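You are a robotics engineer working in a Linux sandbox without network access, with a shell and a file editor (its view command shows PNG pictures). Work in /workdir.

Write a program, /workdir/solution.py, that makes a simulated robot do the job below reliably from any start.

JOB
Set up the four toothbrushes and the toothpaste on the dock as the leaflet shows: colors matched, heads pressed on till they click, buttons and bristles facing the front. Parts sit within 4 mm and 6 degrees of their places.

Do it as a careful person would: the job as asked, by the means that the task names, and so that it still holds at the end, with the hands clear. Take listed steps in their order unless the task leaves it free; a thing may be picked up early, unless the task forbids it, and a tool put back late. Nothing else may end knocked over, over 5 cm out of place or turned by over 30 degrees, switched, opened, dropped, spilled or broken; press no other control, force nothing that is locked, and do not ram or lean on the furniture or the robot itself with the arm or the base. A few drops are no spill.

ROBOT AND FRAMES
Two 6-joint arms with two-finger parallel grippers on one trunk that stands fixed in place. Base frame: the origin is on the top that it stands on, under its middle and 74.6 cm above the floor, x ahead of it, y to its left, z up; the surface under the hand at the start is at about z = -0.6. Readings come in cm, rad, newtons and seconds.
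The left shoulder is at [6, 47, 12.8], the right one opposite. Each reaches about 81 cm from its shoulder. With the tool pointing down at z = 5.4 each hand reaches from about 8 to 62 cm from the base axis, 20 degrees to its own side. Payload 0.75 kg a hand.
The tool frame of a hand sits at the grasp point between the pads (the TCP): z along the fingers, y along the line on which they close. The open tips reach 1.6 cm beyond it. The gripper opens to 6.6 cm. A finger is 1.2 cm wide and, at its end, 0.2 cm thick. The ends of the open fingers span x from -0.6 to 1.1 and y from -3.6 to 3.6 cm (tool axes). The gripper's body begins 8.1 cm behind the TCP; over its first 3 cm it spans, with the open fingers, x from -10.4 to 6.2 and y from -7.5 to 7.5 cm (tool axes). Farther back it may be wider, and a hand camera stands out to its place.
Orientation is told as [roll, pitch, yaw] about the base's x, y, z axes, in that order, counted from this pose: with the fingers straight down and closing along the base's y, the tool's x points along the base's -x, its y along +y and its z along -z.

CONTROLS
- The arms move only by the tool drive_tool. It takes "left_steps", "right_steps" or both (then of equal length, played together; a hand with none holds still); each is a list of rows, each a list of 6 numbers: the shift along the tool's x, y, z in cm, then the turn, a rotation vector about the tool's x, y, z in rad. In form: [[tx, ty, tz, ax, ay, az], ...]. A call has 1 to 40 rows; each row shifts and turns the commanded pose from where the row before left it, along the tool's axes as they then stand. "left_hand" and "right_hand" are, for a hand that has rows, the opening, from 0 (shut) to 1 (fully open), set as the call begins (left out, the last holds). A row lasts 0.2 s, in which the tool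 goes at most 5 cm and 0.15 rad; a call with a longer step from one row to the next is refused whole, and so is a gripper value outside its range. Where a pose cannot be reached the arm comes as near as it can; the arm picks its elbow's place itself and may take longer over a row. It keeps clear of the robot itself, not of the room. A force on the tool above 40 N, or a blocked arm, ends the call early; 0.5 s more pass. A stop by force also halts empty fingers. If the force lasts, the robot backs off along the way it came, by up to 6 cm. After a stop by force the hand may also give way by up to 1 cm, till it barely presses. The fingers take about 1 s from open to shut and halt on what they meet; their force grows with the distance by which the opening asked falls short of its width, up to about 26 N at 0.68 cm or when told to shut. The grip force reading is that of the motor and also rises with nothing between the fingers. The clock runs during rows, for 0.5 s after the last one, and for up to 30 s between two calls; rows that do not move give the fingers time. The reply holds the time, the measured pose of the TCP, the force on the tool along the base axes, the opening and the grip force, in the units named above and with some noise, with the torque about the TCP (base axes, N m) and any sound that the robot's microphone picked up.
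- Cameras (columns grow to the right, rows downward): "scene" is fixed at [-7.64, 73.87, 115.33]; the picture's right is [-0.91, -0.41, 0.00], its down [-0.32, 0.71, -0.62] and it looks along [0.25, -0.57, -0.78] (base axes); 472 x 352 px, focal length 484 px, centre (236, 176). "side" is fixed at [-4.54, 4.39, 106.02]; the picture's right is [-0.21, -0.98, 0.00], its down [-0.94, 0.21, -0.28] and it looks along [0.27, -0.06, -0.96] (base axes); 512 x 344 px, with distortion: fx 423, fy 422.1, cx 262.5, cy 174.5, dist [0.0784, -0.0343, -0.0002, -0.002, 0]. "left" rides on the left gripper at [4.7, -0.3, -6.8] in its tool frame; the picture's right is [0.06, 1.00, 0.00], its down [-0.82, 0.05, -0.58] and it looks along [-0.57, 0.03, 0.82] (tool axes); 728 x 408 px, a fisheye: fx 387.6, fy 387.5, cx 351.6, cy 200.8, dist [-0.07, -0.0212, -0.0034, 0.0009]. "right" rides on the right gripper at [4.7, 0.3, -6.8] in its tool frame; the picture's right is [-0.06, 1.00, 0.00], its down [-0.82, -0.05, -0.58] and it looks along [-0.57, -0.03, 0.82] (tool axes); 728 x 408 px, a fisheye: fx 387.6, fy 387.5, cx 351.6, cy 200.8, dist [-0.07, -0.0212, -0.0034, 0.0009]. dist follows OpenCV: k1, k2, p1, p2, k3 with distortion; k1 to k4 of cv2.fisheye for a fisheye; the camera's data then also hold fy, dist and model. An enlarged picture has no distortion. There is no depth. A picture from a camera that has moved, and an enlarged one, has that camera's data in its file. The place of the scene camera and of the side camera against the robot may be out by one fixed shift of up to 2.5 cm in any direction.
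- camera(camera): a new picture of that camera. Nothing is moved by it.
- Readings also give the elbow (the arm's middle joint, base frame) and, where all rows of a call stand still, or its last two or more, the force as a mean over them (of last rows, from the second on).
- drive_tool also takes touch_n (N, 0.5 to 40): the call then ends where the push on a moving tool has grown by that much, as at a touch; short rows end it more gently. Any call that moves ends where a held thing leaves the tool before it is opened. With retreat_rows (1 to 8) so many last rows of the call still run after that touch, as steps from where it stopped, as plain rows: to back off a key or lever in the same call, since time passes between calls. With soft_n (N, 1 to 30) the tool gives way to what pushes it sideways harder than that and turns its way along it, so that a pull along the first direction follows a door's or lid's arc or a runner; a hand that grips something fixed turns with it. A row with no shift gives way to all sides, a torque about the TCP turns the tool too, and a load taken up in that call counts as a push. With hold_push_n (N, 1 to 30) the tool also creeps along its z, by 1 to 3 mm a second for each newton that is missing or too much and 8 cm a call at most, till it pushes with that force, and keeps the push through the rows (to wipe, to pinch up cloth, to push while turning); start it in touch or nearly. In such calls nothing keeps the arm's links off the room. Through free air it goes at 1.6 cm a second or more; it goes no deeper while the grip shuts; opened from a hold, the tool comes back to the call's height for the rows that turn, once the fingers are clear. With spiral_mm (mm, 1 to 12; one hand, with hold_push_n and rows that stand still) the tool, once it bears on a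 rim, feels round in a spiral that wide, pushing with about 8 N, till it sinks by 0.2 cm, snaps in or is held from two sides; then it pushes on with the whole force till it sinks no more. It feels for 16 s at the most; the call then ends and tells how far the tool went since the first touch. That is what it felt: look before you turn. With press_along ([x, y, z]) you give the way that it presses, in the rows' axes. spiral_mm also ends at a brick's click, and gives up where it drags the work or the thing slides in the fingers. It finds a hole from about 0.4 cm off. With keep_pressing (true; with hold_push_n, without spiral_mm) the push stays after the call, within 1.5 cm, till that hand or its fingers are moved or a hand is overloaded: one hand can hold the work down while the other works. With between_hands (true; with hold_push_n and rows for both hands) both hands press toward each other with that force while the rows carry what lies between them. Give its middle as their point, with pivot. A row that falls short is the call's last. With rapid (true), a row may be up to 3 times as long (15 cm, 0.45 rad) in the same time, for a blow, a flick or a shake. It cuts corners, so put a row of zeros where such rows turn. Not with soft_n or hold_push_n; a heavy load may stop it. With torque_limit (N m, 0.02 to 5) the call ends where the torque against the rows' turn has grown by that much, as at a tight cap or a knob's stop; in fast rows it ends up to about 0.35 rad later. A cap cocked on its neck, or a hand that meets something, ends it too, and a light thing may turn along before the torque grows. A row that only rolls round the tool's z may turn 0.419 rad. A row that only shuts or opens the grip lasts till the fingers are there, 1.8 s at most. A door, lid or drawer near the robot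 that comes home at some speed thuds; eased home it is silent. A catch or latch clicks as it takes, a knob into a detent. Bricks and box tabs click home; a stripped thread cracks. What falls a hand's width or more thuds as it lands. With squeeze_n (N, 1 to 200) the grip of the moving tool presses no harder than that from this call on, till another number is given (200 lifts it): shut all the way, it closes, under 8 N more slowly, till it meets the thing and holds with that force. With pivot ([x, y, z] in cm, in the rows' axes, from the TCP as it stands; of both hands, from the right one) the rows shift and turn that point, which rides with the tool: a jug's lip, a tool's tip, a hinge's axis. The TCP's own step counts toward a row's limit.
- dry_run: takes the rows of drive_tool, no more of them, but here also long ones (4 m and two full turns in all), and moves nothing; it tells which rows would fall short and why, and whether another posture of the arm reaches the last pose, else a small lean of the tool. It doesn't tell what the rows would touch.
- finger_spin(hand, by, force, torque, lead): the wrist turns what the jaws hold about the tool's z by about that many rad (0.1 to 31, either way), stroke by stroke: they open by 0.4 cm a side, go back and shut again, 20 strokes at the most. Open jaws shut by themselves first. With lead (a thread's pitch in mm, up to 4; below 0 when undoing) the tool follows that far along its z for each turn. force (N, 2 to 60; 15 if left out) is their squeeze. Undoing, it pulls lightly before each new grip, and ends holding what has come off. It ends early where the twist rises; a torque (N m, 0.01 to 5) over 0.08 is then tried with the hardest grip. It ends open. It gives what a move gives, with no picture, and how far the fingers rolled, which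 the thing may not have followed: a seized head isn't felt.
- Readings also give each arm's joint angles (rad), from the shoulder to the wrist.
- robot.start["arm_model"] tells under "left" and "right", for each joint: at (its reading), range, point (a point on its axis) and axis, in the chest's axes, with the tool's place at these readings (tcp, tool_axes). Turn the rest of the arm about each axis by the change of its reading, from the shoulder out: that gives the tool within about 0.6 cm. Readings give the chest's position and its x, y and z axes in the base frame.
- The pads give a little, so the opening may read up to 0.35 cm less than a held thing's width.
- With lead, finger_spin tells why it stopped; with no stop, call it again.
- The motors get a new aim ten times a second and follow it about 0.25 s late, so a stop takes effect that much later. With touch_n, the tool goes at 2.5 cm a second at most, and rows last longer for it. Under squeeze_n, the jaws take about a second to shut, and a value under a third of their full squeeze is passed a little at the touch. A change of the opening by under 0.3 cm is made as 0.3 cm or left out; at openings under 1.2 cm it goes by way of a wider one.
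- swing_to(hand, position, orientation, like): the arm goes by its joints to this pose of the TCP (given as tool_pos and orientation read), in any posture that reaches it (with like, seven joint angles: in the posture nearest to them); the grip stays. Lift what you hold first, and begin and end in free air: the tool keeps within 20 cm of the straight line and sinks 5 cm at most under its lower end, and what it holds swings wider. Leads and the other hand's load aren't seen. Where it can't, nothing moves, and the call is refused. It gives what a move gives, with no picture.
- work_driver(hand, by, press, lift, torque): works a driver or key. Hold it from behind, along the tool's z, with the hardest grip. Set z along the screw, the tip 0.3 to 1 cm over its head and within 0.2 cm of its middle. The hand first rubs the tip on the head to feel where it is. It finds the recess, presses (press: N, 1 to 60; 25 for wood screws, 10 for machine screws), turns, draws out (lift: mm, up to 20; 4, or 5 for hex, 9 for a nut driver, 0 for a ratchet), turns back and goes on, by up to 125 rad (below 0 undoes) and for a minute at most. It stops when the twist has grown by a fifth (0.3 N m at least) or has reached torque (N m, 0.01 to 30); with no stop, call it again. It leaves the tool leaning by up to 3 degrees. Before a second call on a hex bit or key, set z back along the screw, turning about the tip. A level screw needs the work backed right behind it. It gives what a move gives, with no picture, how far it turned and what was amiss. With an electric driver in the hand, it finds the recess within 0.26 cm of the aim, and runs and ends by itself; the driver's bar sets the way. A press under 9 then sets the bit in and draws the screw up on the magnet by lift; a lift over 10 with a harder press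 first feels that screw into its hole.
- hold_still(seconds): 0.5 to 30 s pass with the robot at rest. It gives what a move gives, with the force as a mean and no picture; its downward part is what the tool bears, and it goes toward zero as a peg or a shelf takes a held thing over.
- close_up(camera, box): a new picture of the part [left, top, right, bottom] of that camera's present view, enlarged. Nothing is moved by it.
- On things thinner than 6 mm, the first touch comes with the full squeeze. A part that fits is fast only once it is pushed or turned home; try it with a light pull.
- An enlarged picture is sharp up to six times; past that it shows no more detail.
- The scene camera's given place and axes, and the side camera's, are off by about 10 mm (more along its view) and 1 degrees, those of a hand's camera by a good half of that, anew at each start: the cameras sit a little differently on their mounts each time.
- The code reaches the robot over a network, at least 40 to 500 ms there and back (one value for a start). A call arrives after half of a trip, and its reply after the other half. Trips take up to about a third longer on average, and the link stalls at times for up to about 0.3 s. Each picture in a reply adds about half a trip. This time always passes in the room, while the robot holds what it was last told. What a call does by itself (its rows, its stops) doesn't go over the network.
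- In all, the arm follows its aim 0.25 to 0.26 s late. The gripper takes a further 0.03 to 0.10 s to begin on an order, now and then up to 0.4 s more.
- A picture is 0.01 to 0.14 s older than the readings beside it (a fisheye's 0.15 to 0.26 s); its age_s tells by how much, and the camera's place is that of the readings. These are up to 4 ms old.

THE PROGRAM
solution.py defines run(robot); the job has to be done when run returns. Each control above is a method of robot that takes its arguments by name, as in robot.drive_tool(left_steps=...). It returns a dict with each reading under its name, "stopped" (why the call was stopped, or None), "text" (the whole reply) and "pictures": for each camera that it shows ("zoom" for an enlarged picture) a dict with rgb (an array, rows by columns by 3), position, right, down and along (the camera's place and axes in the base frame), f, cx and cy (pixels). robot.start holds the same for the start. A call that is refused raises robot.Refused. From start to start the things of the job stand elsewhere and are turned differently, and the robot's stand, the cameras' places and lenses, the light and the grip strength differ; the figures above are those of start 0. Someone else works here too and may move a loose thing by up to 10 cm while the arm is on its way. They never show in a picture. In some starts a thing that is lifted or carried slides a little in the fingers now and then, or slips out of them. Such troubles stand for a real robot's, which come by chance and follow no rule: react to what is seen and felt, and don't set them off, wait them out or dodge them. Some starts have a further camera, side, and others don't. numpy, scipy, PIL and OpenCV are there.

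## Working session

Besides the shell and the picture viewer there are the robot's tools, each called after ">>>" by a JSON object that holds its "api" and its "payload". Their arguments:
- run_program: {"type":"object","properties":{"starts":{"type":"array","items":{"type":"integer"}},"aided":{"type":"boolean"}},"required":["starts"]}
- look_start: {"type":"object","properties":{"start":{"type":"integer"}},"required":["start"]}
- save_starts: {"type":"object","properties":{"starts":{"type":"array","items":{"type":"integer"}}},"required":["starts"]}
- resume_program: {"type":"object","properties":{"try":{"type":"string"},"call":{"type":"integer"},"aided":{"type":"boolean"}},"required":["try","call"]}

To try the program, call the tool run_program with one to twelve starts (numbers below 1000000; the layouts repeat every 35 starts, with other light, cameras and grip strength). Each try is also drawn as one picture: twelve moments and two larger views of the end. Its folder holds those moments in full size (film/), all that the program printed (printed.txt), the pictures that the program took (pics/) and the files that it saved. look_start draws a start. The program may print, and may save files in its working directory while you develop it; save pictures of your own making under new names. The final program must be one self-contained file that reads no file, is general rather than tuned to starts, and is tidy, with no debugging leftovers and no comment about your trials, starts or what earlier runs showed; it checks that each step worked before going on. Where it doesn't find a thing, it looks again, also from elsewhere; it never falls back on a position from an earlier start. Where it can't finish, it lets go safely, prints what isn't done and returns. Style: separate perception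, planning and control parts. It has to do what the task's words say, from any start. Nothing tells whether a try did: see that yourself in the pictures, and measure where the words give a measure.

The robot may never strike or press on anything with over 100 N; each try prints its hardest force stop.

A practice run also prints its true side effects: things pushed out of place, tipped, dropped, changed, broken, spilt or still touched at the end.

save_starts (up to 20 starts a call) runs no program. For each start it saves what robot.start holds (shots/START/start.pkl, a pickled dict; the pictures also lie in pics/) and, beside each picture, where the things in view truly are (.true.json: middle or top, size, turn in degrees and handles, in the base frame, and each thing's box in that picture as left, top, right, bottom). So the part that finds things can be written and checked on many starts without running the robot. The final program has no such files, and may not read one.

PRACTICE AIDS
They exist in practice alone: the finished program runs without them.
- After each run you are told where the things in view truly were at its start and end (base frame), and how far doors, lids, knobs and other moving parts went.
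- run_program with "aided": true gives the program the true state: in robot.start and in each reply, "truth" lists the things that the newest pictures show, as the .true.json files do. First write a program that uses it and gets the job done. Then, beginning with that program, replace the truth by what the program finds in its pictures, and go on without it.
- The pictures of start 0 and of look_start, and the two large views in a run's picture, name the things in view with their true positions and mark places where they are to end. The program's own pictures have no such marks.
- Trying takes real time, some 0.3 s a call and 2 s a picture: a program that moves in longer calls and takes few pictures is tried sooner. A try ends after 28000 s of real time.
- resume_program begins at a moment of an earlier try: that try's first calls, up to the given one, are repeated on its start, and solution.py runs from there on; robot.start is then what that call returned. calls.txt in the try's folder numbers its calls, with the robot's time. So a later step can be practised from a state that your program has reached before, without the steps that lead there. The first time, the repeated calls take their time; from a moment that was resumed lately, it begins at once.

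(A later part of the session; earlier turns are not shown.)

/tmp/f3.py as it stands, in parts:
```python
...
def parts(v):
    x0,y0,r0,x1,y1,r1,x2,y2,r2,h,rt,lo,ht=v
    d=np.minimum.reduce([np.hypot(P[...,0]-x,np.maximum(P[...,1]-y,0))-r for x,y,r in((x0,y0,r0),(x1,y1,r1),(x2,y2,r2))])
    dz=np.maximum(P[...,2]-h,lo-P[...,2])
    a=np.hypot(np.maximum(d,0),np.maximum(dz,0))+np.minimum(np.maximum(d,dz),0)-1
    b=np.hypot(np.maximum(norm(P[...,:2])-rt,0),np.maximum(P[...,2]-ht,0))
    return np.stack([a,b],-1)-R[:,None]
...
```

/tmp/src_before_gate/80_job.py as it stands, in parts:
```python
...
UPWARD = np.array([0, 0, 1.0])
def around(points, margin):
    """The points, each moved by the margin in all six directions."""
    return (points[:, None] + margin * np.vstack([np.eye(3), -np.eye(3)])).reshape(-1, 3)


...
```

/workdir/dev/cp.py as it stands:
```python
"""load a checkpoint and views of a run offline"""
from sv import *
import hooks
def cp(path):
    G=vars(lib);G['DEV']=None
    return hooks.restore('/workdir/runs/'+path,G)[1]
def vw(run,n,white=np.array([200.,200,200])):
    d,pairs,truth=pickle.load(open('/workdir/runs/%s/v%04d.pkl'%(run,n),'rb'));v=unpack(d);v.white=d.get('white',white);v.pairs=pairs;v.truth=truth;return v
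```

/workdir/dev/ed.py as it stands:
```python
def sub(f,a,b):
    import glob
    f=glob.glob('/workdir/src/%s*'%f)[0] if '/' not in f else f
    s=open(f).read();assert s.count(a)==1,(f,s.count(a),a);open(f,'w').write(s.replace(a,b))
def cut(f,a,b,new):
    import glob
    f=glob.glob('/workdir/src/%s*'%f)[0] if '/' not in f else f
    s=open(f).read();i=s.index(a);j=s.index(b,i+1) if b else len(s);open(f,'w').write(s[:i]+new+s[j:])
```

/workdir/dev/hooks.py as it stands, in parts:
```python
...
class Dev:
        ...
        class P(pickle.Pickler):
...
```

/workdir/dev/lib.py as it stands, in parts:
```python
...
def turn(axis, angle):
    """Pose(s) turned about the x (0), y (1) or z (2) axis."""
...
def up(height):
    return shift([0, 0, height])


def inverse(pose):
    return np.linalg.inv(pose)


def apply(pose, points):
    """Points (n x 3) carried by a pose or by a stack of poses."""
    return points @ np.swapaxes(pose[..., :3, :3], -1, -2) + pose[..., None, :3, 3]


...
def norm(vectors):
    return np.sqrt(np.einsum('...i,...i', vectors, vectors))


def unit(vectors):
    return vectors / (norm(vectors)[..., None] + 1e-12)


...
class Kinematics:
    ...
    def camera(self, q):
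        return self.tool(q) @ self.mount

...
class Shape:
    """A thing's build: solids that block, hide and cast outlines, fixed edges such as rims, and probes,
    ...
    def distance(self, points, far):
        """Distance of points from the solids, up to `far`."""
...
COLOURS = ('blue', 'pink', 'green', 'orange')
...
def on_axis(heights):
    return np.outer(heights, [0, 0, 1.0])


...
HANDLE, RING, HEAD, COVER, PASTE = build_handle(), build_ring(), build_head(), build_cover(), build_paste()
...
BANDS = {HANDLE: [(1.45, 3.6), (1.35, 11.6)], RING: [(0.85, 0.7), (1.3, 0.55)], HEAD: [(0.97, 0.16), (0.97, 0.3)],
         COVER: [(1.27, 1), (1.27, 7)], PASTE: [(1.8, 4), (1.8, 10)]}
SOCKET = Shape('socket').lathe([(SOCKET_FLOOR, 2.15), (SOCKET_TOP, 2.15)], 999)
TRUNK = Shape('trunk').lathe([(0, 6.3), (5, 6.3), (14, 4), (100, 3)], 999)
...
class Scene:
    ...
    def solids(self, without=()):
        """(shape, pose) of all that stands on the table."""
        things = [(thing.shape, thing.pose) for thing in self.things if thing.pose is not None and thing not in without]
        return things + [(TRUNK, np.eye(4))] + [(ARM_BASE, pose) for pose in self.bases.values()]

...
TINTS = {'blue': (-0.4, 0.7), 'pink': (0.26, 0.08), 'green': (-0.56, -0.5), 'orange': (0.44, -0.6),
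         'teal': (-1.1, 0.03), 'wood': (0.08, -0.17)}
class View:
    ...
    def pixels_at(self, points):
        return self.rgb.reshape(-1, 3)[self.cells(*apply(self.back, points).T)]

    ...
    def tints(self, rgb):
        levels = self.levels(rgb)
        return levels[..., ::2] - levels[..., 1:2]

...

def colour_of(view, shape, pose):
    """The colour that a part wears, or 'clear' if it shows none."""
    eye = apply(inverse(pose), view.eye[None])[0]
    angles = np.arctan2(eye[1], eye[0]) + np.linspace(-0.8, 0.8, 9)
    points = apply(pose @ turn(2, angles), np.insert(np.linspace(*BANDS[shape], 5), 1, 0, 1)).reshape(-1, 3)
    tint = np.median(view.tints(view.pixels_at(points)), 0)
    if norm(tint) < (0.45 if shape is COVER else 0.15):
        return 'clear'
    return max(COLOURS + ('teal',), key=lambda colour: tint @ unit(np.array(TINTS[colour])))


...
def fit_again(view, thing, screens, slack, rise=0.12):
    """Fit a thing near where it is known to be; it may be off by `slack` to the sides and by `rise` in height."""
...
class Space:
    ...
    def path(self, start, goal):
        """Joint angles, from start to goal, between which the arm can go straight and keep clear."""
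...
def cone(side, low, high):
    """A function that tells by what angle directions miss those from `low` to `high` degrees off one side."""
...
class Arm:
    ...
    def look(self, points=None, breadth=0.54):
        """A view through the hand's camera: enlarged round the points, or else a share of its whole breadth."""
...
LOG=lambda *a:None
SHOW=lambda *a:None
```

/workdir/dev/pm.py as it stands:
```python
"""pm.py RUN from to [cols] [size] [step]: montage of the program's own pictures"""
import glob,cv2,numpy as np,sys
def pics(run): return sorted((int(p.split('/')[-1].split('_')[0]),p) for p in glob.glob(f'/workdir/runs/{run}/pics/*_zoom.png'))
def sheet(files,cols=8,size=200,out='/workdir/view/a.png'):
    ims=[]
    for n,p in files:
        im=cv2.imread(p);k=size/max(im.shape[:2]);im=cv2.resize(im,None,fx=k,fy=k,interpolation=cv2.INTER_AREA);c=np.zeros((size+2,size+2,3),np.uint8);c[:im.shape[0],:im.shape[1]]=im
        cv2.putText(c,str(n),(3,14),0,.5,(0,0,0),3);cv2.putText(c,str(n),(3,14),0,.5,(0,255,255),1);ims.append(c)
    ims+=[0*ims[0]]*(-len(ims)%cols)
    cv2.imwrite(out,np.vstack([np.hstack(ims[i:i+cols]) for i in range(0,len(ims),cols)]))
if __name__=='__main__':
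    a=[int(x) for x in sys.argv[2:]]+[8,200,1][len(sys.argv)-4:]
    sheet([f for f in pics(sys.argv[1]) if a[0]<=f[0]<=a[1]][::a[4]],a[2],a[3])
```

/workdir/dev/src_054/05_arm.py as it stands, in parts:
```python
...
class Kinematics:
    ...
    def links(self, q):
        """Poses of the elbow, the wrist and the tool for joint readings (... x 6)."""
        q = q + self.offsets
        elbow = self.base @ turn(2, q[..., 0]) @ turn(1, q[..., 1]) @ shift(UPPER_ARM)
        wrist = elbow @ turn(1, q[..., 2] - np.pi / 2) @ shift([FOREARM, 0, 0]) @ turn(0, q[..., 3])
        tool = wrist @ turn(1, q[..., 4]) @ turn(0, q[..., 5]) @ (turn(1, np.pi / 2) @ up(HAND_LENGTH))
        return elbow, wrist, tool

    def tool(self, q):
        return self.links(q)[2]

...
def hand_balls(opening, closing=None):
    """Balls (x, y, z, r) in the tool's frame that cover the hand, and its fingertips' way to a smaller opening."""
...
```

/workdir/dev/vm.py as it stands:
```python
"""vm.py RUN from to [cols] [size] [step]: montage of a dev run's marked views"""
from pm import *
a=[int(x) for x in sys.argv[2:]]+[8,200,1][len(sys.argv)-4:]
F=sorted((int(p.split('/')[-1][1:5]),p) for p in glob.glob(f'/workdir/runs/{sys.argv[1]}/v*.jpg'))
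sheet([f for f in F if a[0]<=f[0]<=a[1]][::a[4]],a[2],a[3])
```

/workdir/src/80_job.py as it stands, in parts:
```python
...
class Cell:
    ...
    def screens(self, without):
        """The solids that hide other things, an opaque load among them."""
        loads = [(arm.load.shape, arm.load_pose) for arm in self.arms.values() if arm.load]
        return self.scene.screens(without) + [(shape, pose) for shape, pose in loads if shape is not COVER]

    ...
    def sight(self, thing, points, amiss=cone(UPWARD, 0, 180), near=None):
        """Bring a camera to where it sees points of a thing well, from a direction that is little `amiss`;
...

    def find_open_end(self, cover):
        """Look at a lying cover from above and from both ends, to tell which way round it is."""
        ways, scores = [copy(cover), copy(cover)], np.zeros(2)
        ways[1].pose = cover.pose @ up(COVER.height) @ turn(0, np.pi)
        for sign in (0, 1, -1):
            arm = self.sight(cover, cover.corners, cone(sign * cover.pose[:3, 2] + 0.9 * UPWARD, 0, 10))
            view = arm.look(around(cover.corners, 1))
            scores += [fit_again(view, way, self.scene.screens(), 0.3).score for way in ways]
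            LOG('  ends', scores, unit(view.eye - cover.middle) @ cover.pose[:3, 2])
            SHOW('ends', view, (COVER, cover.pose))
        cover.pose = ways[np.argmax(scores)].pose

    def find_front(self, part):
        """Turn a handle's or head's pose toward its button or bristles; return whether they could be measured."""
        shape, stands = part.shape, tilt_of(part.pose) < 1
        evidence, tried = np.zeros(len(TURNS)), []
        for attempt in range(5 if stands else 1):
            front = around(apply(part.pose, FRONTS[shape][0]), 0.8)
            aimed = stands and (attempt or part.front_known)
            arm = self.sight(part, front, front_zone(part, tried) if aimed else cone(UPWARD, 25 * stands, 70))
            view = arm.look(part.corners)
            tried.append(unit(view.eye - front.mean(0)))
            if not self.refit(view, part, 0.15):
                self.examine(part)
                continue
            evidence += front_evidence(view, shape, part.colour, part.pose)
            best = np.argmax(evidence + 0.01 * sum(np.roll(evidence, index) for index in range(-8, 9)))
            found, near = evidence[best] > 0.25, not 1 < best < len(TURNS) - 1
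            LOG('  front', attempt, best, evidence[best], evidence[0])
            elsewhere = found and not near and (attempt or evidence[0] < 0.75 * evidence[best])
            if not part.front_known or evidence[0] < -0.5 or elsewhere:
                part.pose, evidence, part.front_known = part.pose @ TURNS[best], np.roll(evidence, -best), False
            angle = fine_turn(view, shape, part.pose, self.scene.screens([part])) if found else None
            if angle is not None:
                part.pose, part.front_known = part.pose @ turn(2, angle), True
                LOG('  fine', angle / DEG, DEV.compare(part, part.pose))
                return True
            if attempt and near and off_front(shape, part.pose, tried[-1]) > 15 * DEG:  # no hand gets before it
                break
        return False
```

```bash
cd /workdir/dev && python3 vm.py 055_start152 276 290 4 380; grep -n "orange handle" ../runs/055_start152/log.txt | sed -n 28,50p | cut -c1-200; ls ../runs/055_start152/film; sed -n 88,104p ../src/15_models.py; cat ../src/50_paths.py | sed -n 1,60p
```

```text
446: 404  701.3    58   refit orange handle 0.838 0.865 [-0.117 -0.103  0.164] tilt 0.1 | T [ 0.04  0.09 -0.16] tilt 0 dyaw 3.0
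448: 406  703.7    59   refit orange handle 0.776 0.537 [ 0.029 -0.007 -0.051] tilt 0.2 | T [-0.01  0.08 -0.11] tilt 0 dyaw 3.0
452: 408  706.1    59   refit orange handle 0.851 0.884 [ 0.009 -0.023 -0.008] tilt 0.3 | T [-0.02  0.1  -0.1 ] tilt 0 dyaw 3.0
456: 408  706.1    59 TWIST orange handle right 137.021 137.021 lean 0.0 False z 0.105 pitch 78.218 [ 1.192  0.48   1.265 -0.16   1.255  0.819]
459: 412  717.0    59   refit orange handle 0.88 0.905 [ 0.086  0.105 -0.012] tilt 0.3 | T [-0.11 -0.02 -0.09] tilt 0 dyaw 0.0
466: 418  733.6    59   refit orange handle 0.91 0.905 [ 0.078 -0.068 -0.008] tilt 0.4 | T [-0.04  0.02 -0.05] tilt 0 dyaw 0.3
468: 420  737.8    59   refit orange handle 0.921 0.404 [0.111 0.057 0.043] tilt 0.1 | T [-0.11 -0.01 -0.09] tilt 0 dyaw 0.3
472: 420  737.8    59 CHECKPOINT orange handle
473: 420  737.8    59 DONE orange handle [ 0.013  0.158  0.097  0.004 -0.004 -0.04 ] None
680: 569  968.2    74   refit orange handle 0.8 0.325 [-0.029  0.065 -0.017] tilt 0.4 | T [-0.06  0.02 -0.1 ] tilt 0 dyaw 2.3
1109: 855 1422.1    96   refit orange handle 0.89 0.06 [0.03  0.049 0.008] tilt 0.4 | T [-0.03  0.02 -0.17] tilt 0 dyaw 2.3
1112: 857 1427.5    96   refit orange handle 0.907 0.537 [ 0.149  0.05  -0.063] tilt 0.5 | T [-0.16  0.01 -0.09] tilt 0 dyaw 2.3
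1137: 873 1449.9    97   refit orange handle 0.813 0.16 [-0.102  0.009 -0.022] tilt 0.4 | T [-0.06 -0.07 -0.07] tilt 0 dyaw 2.7
1140: 875 1452.8    97   refit orange handle 0.956 0.379 [-0.064  0.05   0.018] tilt 0.2 | T [-0.08 -0.09 -0.11] tilt 0 dyaw 2.7
1413:1075 1804.5   116   refit orange handle 0.939 0.464 [ 0.085  0.129 -0.065] tilt 0.5 | T [-0.08 -0.08 -0.15] tilt 0 dyaw -0.3
1417:1075 1804.5   116 INSPECT orange handle True [ 0.083  0.041  0.15   0.002 -0.004  0.008]
00_0s.png
01_59s.png
02_106s.png
03_167s.png
04_272s.png
05_432s.png
06_602s.png
07_836s.png
08_1037s.png
09_1282s.png
10_1499s.png
11_1831s.png


def build_paste():
    shape = Shape('toothpaste')
    shape.lathe([(0, 1.8), (3.57, 1.81), (10.59, 1.815), (13.78, 1.745), (14.2, 1.39)], 0.5)
    shape.rim(0.15, 1.8, 24, 0.5).rim(3.57, 1.82, 24).rim(10.59, 1.82, 24)
    return shape.rim(11.49, 1.8, 24).rim(14.2, 1.39, 24)


def build_guarded():
    """The foot of an arm, as the robot keeps the hand away from it, in the shoulder's frame."""
    shape = Shape('guarded').lathe([(-5, 4.8), (1, 4.8)], 999).box([-20, -2.7, -9], [9.9, 2.7, -4.85])
    for x, y, r in ((4.1, 2.7, 5.8), (1.1, 3, 6.35), (-1.85, 3.3, 6.9)):
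        for side in (1, -1):
            shape.lathe([(-9, r), (-4.85, r)], 999, at=(x, side * y))
    return shape

# ======================================================================================
# Planning
# ======================================================================================

class Space:
    """The room that one arm has among the solids, its hand and load being covered by the given balls."""

    FAR = 3.0
    JOINT_REACH = np.array([45, 45, 35, 25, 25, 22])

    def __init__(self, kinematics, solids, balls, floor):
        self.kinematics, self.balls, self.floor = kinematics, balls, floor
        self.solids = [(shape, inverse(pose)) for shape, pose in solids]

    def clearances(self, q):
        """Middles of the balls that cover the arm, and the free distance round each, for joint angles (n x 6)."""
        elbow, wrist, tool = self.kinematics.links(q)
        shoulder, elbow, wrist = self.kinematics.base[:3, 3], elbow[:, None, :3, 3], wrist[:, None, :3, 3]
        shares = np.array([[0], [0.18], [0.36], [0.54], [0.72]])
        links = np.hstack([elbow + shares[:-1] * (shoulder - elbow), elbow + shares[1:] * (wrist - elbow)])
        hand = apply(tool, self.balls[:, :3])
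        middles, radii = np.hstack([hand, links]), np.r_[self.balls[:, 3], np.full(links.shape[1], 3.5)]
        free = np.hstack([hand[..., 2] - self.floor, links[..., 2]])
        for shape, back in self.solids:
            free = np.minimum(free, shape.distance(middles @ back[:3, :3].T + back[:3, 3], self.FAR + 4))
        squares = (hand * hand).sum(2)[:, :, None] + (links * links).sum(2)[:, None] - 2 * hand @ links.swapaxes(1, 2)
        from_links = np.sqrt(np.abs(squares.min(2))) - 3.5 + 9 * (self.balls[:, 2] < -13)
        as_read = inverse(self.kinematics.base) @ self.kinematics.tool(q - self.kinematics.offsets)
        from_foot = GUARDED.distance(apply(as_read, self.balls[:, :3]), self.FAR + 5) - 1.15
        free[:, :len(self.balls)] = np.min([free[:, :len(self.balls)], from_links, from_foot], 0)
        return middles, np.minimum(free - radii, self.FAR)

    def room(self, q):
        """The least free distance for each row of joint angles; -1 where they are out of range."""
        result = np.full(len(q), -1.0)
        usable = in_range(q)
        if usable.any():
            result[usable] = self.clearances(q[usable])[1].min(1)
        return result

    def length(self, first, last):
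        return norm((last - first) * self.JOINT_REACH)

    def waypoints(self, q, count):
        """Random postures near q that are lifted or drawn back from it."""
        tool = self.kinematics.tool(q)
        size = RANDOM.uniform(2, 22, (count, 1))
        away = RANDOM.normal(UPWARD, 0.1 + count / 150, (count, 3)) - RANDOM.uniform(0, 0.9, (count, 1)) * tool[:3, 2]
        tucked = q + size / 22 * (np.r_[q[0], -0.5, 1.2, q[3:]] - q + RANDOM.normal(0, 0.2, (count, 6)))
        return np.vstack([self.kinematics.angles(shift(size * unit(away)) @ tool), tucked])

    def path(self, start, goal):
        """Joint angles, from start to goal, between which the arm can go straight and keep clear."""
        end_middles, end_free = self.clearances(np.array([start, goal]))

        def clear(q):
            middles, free = self.clearances(q)
            needed = end_free[:, None] - give + 0.06 * margin * (norm(middles - end_middles[:, None]) - 0.5)
            return (free >= np.minimum(needed.min(0), margin)).all(1)
```

View /workdir/view/a.png

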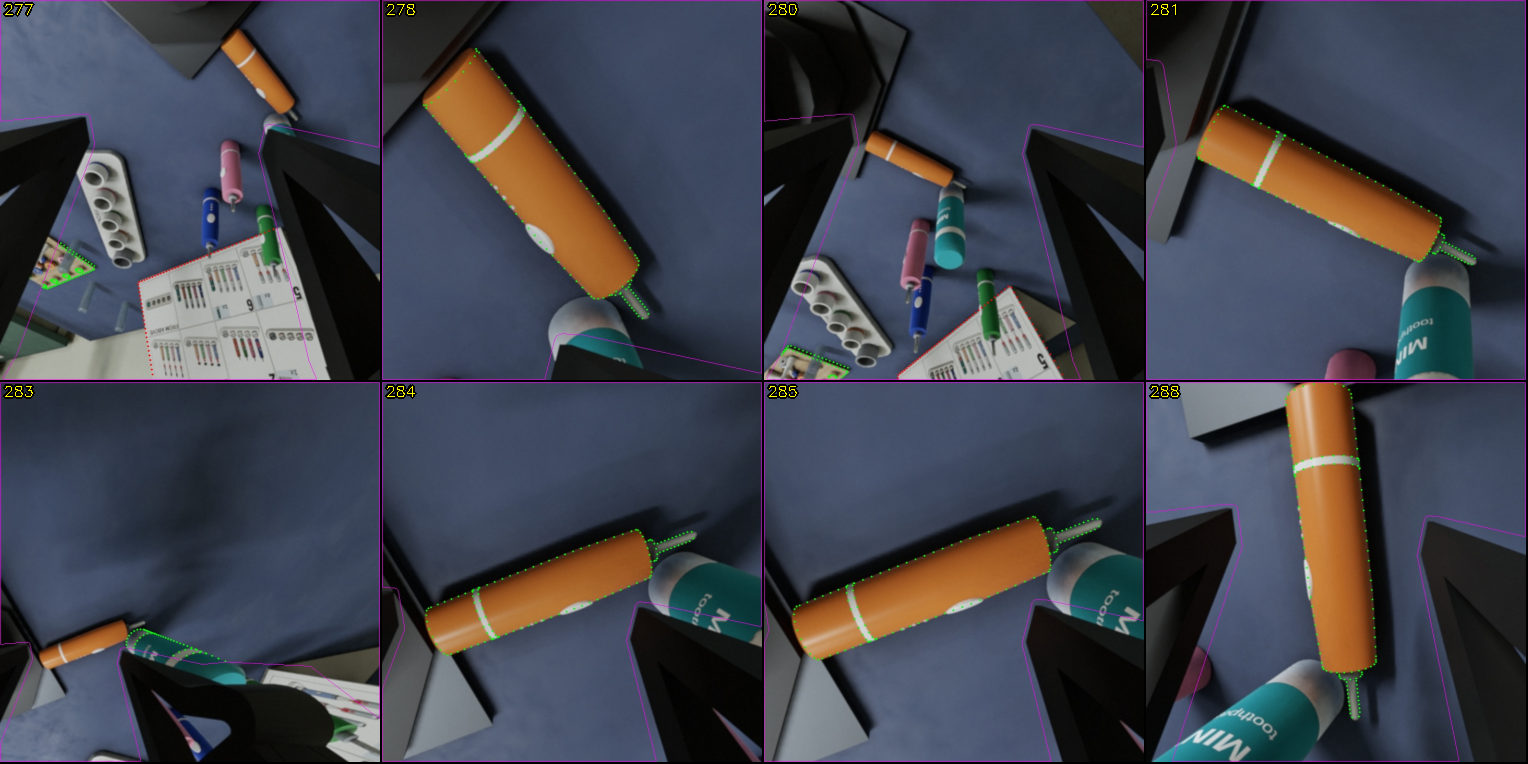

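```bash
cd /workdir && grep -n "PICK orange handle" -A12 runs/055_start152/log.txt | sed -n 28,62p | cut -c1-200; grep -n "teal" runs/055_start152/log.txt | cut -c1-170 | head -14; cat src/05_arm.py | sed -n 48,80p
cat > /tmp/t6.py <<'E'
import sys; sys.path.insert(0,'/workdir/dev')
from cp import *
import glob
j=cp(sorted(glob.glob('/workdir/runs/055_start152/cp*.pkl'))[0][14:])
a=j.arms['left'];q=np.array([0.021,0.065,2.415,-0.197,1.142,0.424]);T=a.true.tool(q)
B=hand_balls(5.2,2.8);P=apply(T,B[:,:3])
for shape,pose in j.scene.solids():
    d=shape.distance(apply(inverse(pose),P),20)-B[:,3];i=np.argmin(d)
    if d[i]<5: print(shape.name,pose[:3,3].round(1),d[i].round(2),B[i].round(1),P[i].round(1))
paste=j.scene.parts[-1];print('paste top in tool',apply(inverse(T)@paste.pose,on_axis([0,7,14.2])))
print(a.true.offsets,a.true.base[:3,3],a.nominal.base[:3,3],a.nominal.tool(q)[:3,3],T[:3,3],[L[:3,3] for L in a.true.links(q)])
E
python3 /tmp/t6.py
```

```text
--
411: 376  655.2    57 PICK orange handle 4.274 left 1 pitch 50.04 [23.145 43.563  1.755] [-0.15   0.227  2.303 -0.051  1.253 -0.09 ]
412- 378  661.2    57     short left 1 [-1 -1  0  1  4 -1] [ 1  1 -1 -1  1  1] [-0.04  0.01  0.06]
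413- 379  661.2    57   refit orange handle 0.714 0.982 [-0.04  -0.067  0.035] tilt 90.4 | T [-0.47  0.01  0.  ] tilt 90
414- 380  664.1    57     short left 0.3 [ 2 -1  3  3  0 -3] [-1  1  1 -1 -1  1] [-0.1  0.1  0. ]
415- 380  664.1    57   at [-0.082 -0.099 -0.067  0.002 -0.001  0.004] [1.5, 0.3, 3.7]
416- 381  665.3    57   shut 2.78 32.9
417- 382  667.3    57     short left 0.3 [ 1 -5  3 -2  2  3] [-1 -1 -1  1  1 -1] [-0.08 -0.    0.1 ]
418- 383  667.3    57   hold 0.824 0.573 2.78 [ 0.018 -0.017 -0.024 -0.    -0.007  0.   ] | T [-0.48 -0.05 -0.03] tilt 90
419- 383  667.3    57 PUT orange handle True -140.0 hold 6.075  40.527 [-0.867  0.771  1.14  -0.807  1.511  1.985]
420- 384  675.6    58     short left 0.8 [-1  0 -1  2  3 -4] [-1  1 -1 -1 -1  1] [-0.06  0.03  0.02]
421- 385  675.6    58   hold 0.781 0.666 2.78 [ 0.005 -0.     0.018  0.    -0.012 -0.   ] | T [-0.08  0.07 -0.14] tilt 3 dyaw 2.9
422- 385  675.6    58   seat 0.607 0.564 [-0.017 -0.072  0.009] tilt 0.3 eye [13.727 11.903 12.142]
423- 386  678.5    58     short left 0.8 [ 1  0  2 -1 -5  0] [-1  1 -1 -1 -1 -1] [ 0.07 -0.05 -0.07]
109: 117  183.0    22   guess toothpaste 0 0.823 0.77 1.0 teal [30.427 40.446  0.252]
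112: 121  187.0    23   confirm teal toothpaste 0.84 0.978 [-0.044 -0.027 -0.091] | T [-0.37 -0.02 -0.16] tilt 0
237: 237  418.0    43 FOUND teal toothpaste [30.4 40.4  7.3] 0 | T [-0.37 -0.02 -0.16] tilt 0
287: 283  502.3    50   refit teal toothpaste 0.919 0.395 [ 0.002  0.025 -0.009] tilt 0.2 | T [-0.35 -0.05 -0.15] tilt 0
389: 360  638.6    55   refit teal toothpaste 0.091 0.831 [-0.291  0.156 -0.033] tilt 1.2 
401: 367  646.2    56   guess toothpaste 90 0.835 0.776 0.838 teal [39.759 27.793  1.782]
404: 372  651.9    57   confirm teal toothpaste 0.691 0.956 [ 0.073 -0.068 -0.302] | T [-0.41  0.12 -0.13] tilt 90
406: 374  655.2    57   refit teal toothpaste 0.685 0.825 [-0.103  0.126  0.497] tilt 89.6 | T [-0.36 -0.07 -0.22] tilt 90
476: 424  746.4    60   refit teal toothpaste 0.631 0.745 [-0.08   0.023 -0.091] tilt 88.9 | T [-0.28 -0.08 -0.23] tilt 90
1363:1042 1738.0   113   refit teal toothpaste 0.739 1.0 [ 0.037 -0.069 -0.155] tilt 88.3 | T [-0.31 -0.01 -0.14] tilt 90
1364:1042 1738.0   113 PICK teal toothpaste 1.197 left 1 pitch 51.694 [35.695 33.145  2.271] [-0.195  0.022  2.574 -1.506  0.379 -1.036]
1366:1045 1745.5   113   refit teal toothpaste 0.75 1.0 [ 0.001  0.114 -0.027] tilt 87.9 | T [-0.33 -0.14 -0.17] tilt 90
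1372:1050 1755.9   113 PUT teal toothpaste True -100.0 hold 6.019  37.982 [-0.839  0.961  0.801 -0.895  1.507  1.785]
1390:1066 1785.4   115   refit teal toothpaste 0.702 0.849 [ 0.075 -0.11   0.215] tilt 0.9 | T [-0.1   0.12 -0.21] tilt 180
        span = np.where((span > 5) & (span < upper + FOREARM), span, np.nan)
        q0 = np.arctan2(wrist[..., 1], wrist[..., 0])
        q1 = (np.arccos(wrist[..., 2] / span) - crook
              - np.arccos((upper ** 2 + span ** 2 - FOREARM ** 2) / (2 * upper * span)))
        q2 = np.arccos((span ** 2 - upper ** 2 - FOREARM ** 2) / (2 * upper * FOREARM)) + crook
        rest = turn(1, np.pi / 2 - q1 - q2) @ turn(2, -q0) @ tool @ turn(1, -np.pi / 2)
        return np.stack([q0, q1, q2, np.arctan2(rest[..., 1, 0], -rest[..., 2, 0]),
                         np.arccos(np.clip(rest[..., 0, 0], -1, 1)),
                         np.arctan2(rest[..., 0, 1], rest[..., 0, 2])], -1) - self.offsets


def hand_balls(opening, closing=None):
    """Balls (x, y, z, r) in the tool's frame that cover the hand, and its fingertips' way to a smaller opening."""
    finger = np.array([[0, 0.12, 1.42, 0.2], [0.6, 0.12, 1.42, 0.2], [-0.15, 0.3, 0.9, 0.35], [0.65, 0.3, 0.9, 0.35],
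                       [-0.35, 0.5, 0.1, 0.5], [0.7, 0.5, 0.1, 0.5], [-0.6, 0.85, -1, 0.75], [0.8, 0.85, -1, 0.75],
                       [-1, 1.3, -2.5, 1.05], [1, 1.3, -2.5, 1.05], [-1.6, 1.65, -4.5, 1.3], [1.9, 1.65, -4.5, 1.3],
                       [-0.9, 1.7, -6.7, 1.4], [1.1, 1.7, -6.7, 1.4]])
    closing = closing or opening
    half = np.vstack([finger + [0, opening / 2, 0, 0], finger[:4] + [0, closing / 2, 0, 0],
                      finger[:2].mean(0) + [0, (opening + closing) / 4, 0, 0],
                      [[-0.6, 6.3, -8.9, 1.7], [0.9, 6.3, -8.9, 1.7], [0.1, 3.4, -9, 2.2], [-9.5, 1, -10.9, 2.2]]])
    in_sight = [3.4, 0, -4.6, 0.9]  # nothing may come right before the camera
    middle = [[5.1, 0, -8.2, 1.3], [3.2, 0, -8.5, 1], [-3.2, 0, -10, 2.2], [-6.3, 0, -11.3, 3], [-0.4, 0, -11.3, 3.6],
              [0, 0, -15.5, 3.7], [0, 0, -20, 4]]
    return np.vstack([half, half * [1, -1, 1, 1], middle, in_sight])


def finger_hulls(opening):
    """Corners of the convex pieces of both fingers, in the tool's frame."""
    slices = [(1.65, -0.25, 0.85, 0, 0.25), (-3.2, -2.3, 2.2, 0.4, 2.5), (-4.6, -2.9, 3.2, 0.5, 2.7),
              (-7.5, -2, 2.3, 0.3, 2.7)]
    return [np.array([[x, side * (y + opening / 2), z] for z, *span in pair for x in span[:2] for y in span[2:]])
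            for pair in zip(slices, slices[1:]) for side in (1, -1)]
handle [28.6 32.5  0. ] 4.46 [-0.6 -6.3 -8.9  1.7] [26.6 39.7 12.1]
toothpaste [30.4 40.4  0.2] 0.26 [ -6.3   0.  -11.3   3. ] [33.9 44.1  9.7]
paste top in tool [[ -8.407  -0.792  -0.715]
 [ -5.569  -3.186  -6.649]
 [ -2.649  -5.647 -12.753]]
[ 0.009  0.001 -0.008 -0.014  0.059  0.036] [ 6.259 47.128 13.684] [ 6.01 47.   13.4 ] [23.451 43.811  1.786] [23.045 43.823  2.688] [array([14.234, 47.299, 43.21 ]), array([32.762, 48.003, 19.626]), array([23.045, 43.823,  2.688])]
```

```bash
cd /workdir && grep -h "PICK" runs/055_*/log.txt | awk '$7>5 {print $5,$6,$7,$8,$9}'; grep -l "tilt 1[0-9][0-9]$" runs/055_*/log.txt; grep -h "T \[.*tilt 1[6-8][0-9]" runs/055_*/log.txt | awk '{print $4,$5,$6}' | sort | uniq -c | sort -rn | head -5; cd dev; python3 vm.py 055_start152 1040 1066 6 260
```

```text
clear cover 7.012 right 5
green head 5.047 right 1
pink head 5.291 right 1
blue head 6.046 right 5
pink head 6.382 right 1
orange handle 12.958 left 5
pink head 6.485 right 5
runs/055_start145/log.txt
runs/055_start152/log.txt
      2 refit teal toothpaste
      1 hold 0.684 0.666
      1 hold 0.683 0.686
      1 hold 0.683 0.599
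      1 hold 0.676 0.629
```

View /workdir/view/a.png

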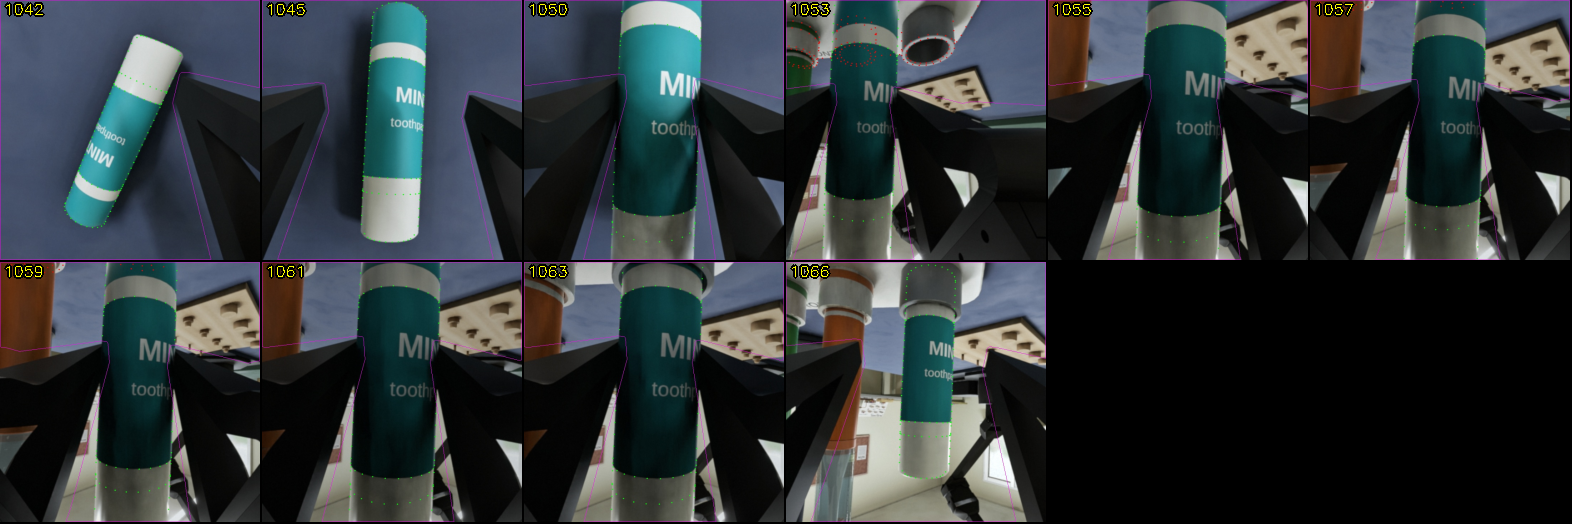

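```bash
cd /workdir && grep "tilt 1[0-9][0-9]$" runs/055_start145/log.txt | cut -c1-150 | head -3; PYTHONPATH=dev python3 - <<'E'
from ed import sub,cut
sub('37','''def colour_of(view, shape, pose):
    """The colour that a part wears, or 'clear' if it shows none."""
    eye = apply(inverse(pose), view.eye[None])[0]
    angles = np.arctan2(eye[1], eye[0]) + np.linspace(-0.8, 0.8, 9)
    points = apply(pose @ turn(2, angles), np.insert(np.linspace(*BANDS[shape], 5), 1, 0, 1)).reshape(-1, 3)
    tint = np.median(view.tints(view.pixels_at(points)), 0)
    if norm(tint) < (0.45 if shape is COVER else 0.15):
        return 'clear'
    return max(COLOURS + ('teal',), key=lambda colour: tint @ unit(np.array(TINTS[colour])))
''','''def tint_of(view, pose, band):
    """The tint of a band round a part, where it faces the camera."""
    eye = apply(inverse(pose), view.eye[None])[0]
    angles = np.arctan2(eye[1], eye[0]) + np.linspace(-0.8, 0.8, 9)
    points = apply(pose @ turn(2, angles), np.insert(np.linspace(*band, 5), 1, 0, 1)).reshape(-1, 3)
    return np.median(view.tints(view.pixels_at(points)), 0)


def colour_of(view, shape, pose):
    """The colour that a part wears, or 'clear' if it shows none."""
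    tint = tint_of(view, pose, BANDS[shape])
    if norm(tint) < (0.45 if shape is COVER else 0.15):
        return 'clear'
    return max(COLOURS + ('teal',), key=lambda colour: tint @ unit(np.array(TINTS[colour])))


def right_way_round(view, part, screens):
    """How well a view agrees with which end of a cover, or of the toothpaste, is taken for its foot."""
    if part.shape is PASTE:
        return tint_of(view, part.pose, PASTE_CAP) @ TINTS[part.colour]
    return fit_again(view, part, screens, 0.3).score
''')
sub('15','''SOCKET = Shape('socket')''','''PASTE_CAP = [(1.79, 11.9), (1.75, 13.5)]
SOCKET = Shape('socket')''')
cut('80','    def find_open_end(self, cover):','    def find_front(','''    def find_foot(self, part):
        """Look at a lying part from above and from both ends, to tell which way round it is."""
        ways, scores = [copy(part), copy(part)], np.zeros(2)
        ways[1].pose = part.pose @ up(part.shape.height) @ turn(0, np.pi)
        for sign in (0, 1, -1):
            arm = self.sight(part, part.corners, cone(sign * part.pose[:3, 2] + 0.9 * UPWARD, 0, 10))
            view = arm.look(around(part.corners, 1))
            scores += [right_way_round(view, way, self.scene.screens()) for way in ways]
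            LOG('  ends', scores, unit(view.eye - part.middle) @ part.pose[:3, 2])
            SHOW('ends', view, (part.shape, part.pose))
        part.pose = ways[np.argmax(scores)].pose

''')
E
cat dev/ed.py; grep -n "def find_f" src/80_job.py; grep -n "find_open_end" src/*.py
```

```text
  98  195.8    19   confirm pink head 0.916 0.656 [0.097 0.001 0.159] | T [-0.37 -0.1  -0.13] tilt 100
 142  292.9    30   confirm pink head 0.936 1.0 [-0.21  -0.38   0.238] | T [-0.31  0.07 -0.34] tilt 100
 143  292.9    30 FOUND pink head [ 21.8 -42.9   1.5] 102 | T [-0.31  0.07 -0.34] tilt 100
def sub(f,a,b):
    import glob
    f=glob.glob('/workdir/src/%s*'%f)[0] if '/' not in f else f
    s=open(f).read();assert s.count(a)==1,(f,s.count(a),a);open(f,'w').write(s.replace(a,b))
def cut(f,a,b,new):
    import glob
    f=glob.glob('/workdir/src/%s*'%f)[0] if '/' not in f else f
    s=open(f).read();i=s.index(a);j=s.index(b,i+1) if b else len(s);open(f,'w').write(s[:i]+new+s[j:])
312:    def find_foot(self, part):
324:    def find_front(self, part):
src/90_job.py:100:            self.find_open_end(part)
```

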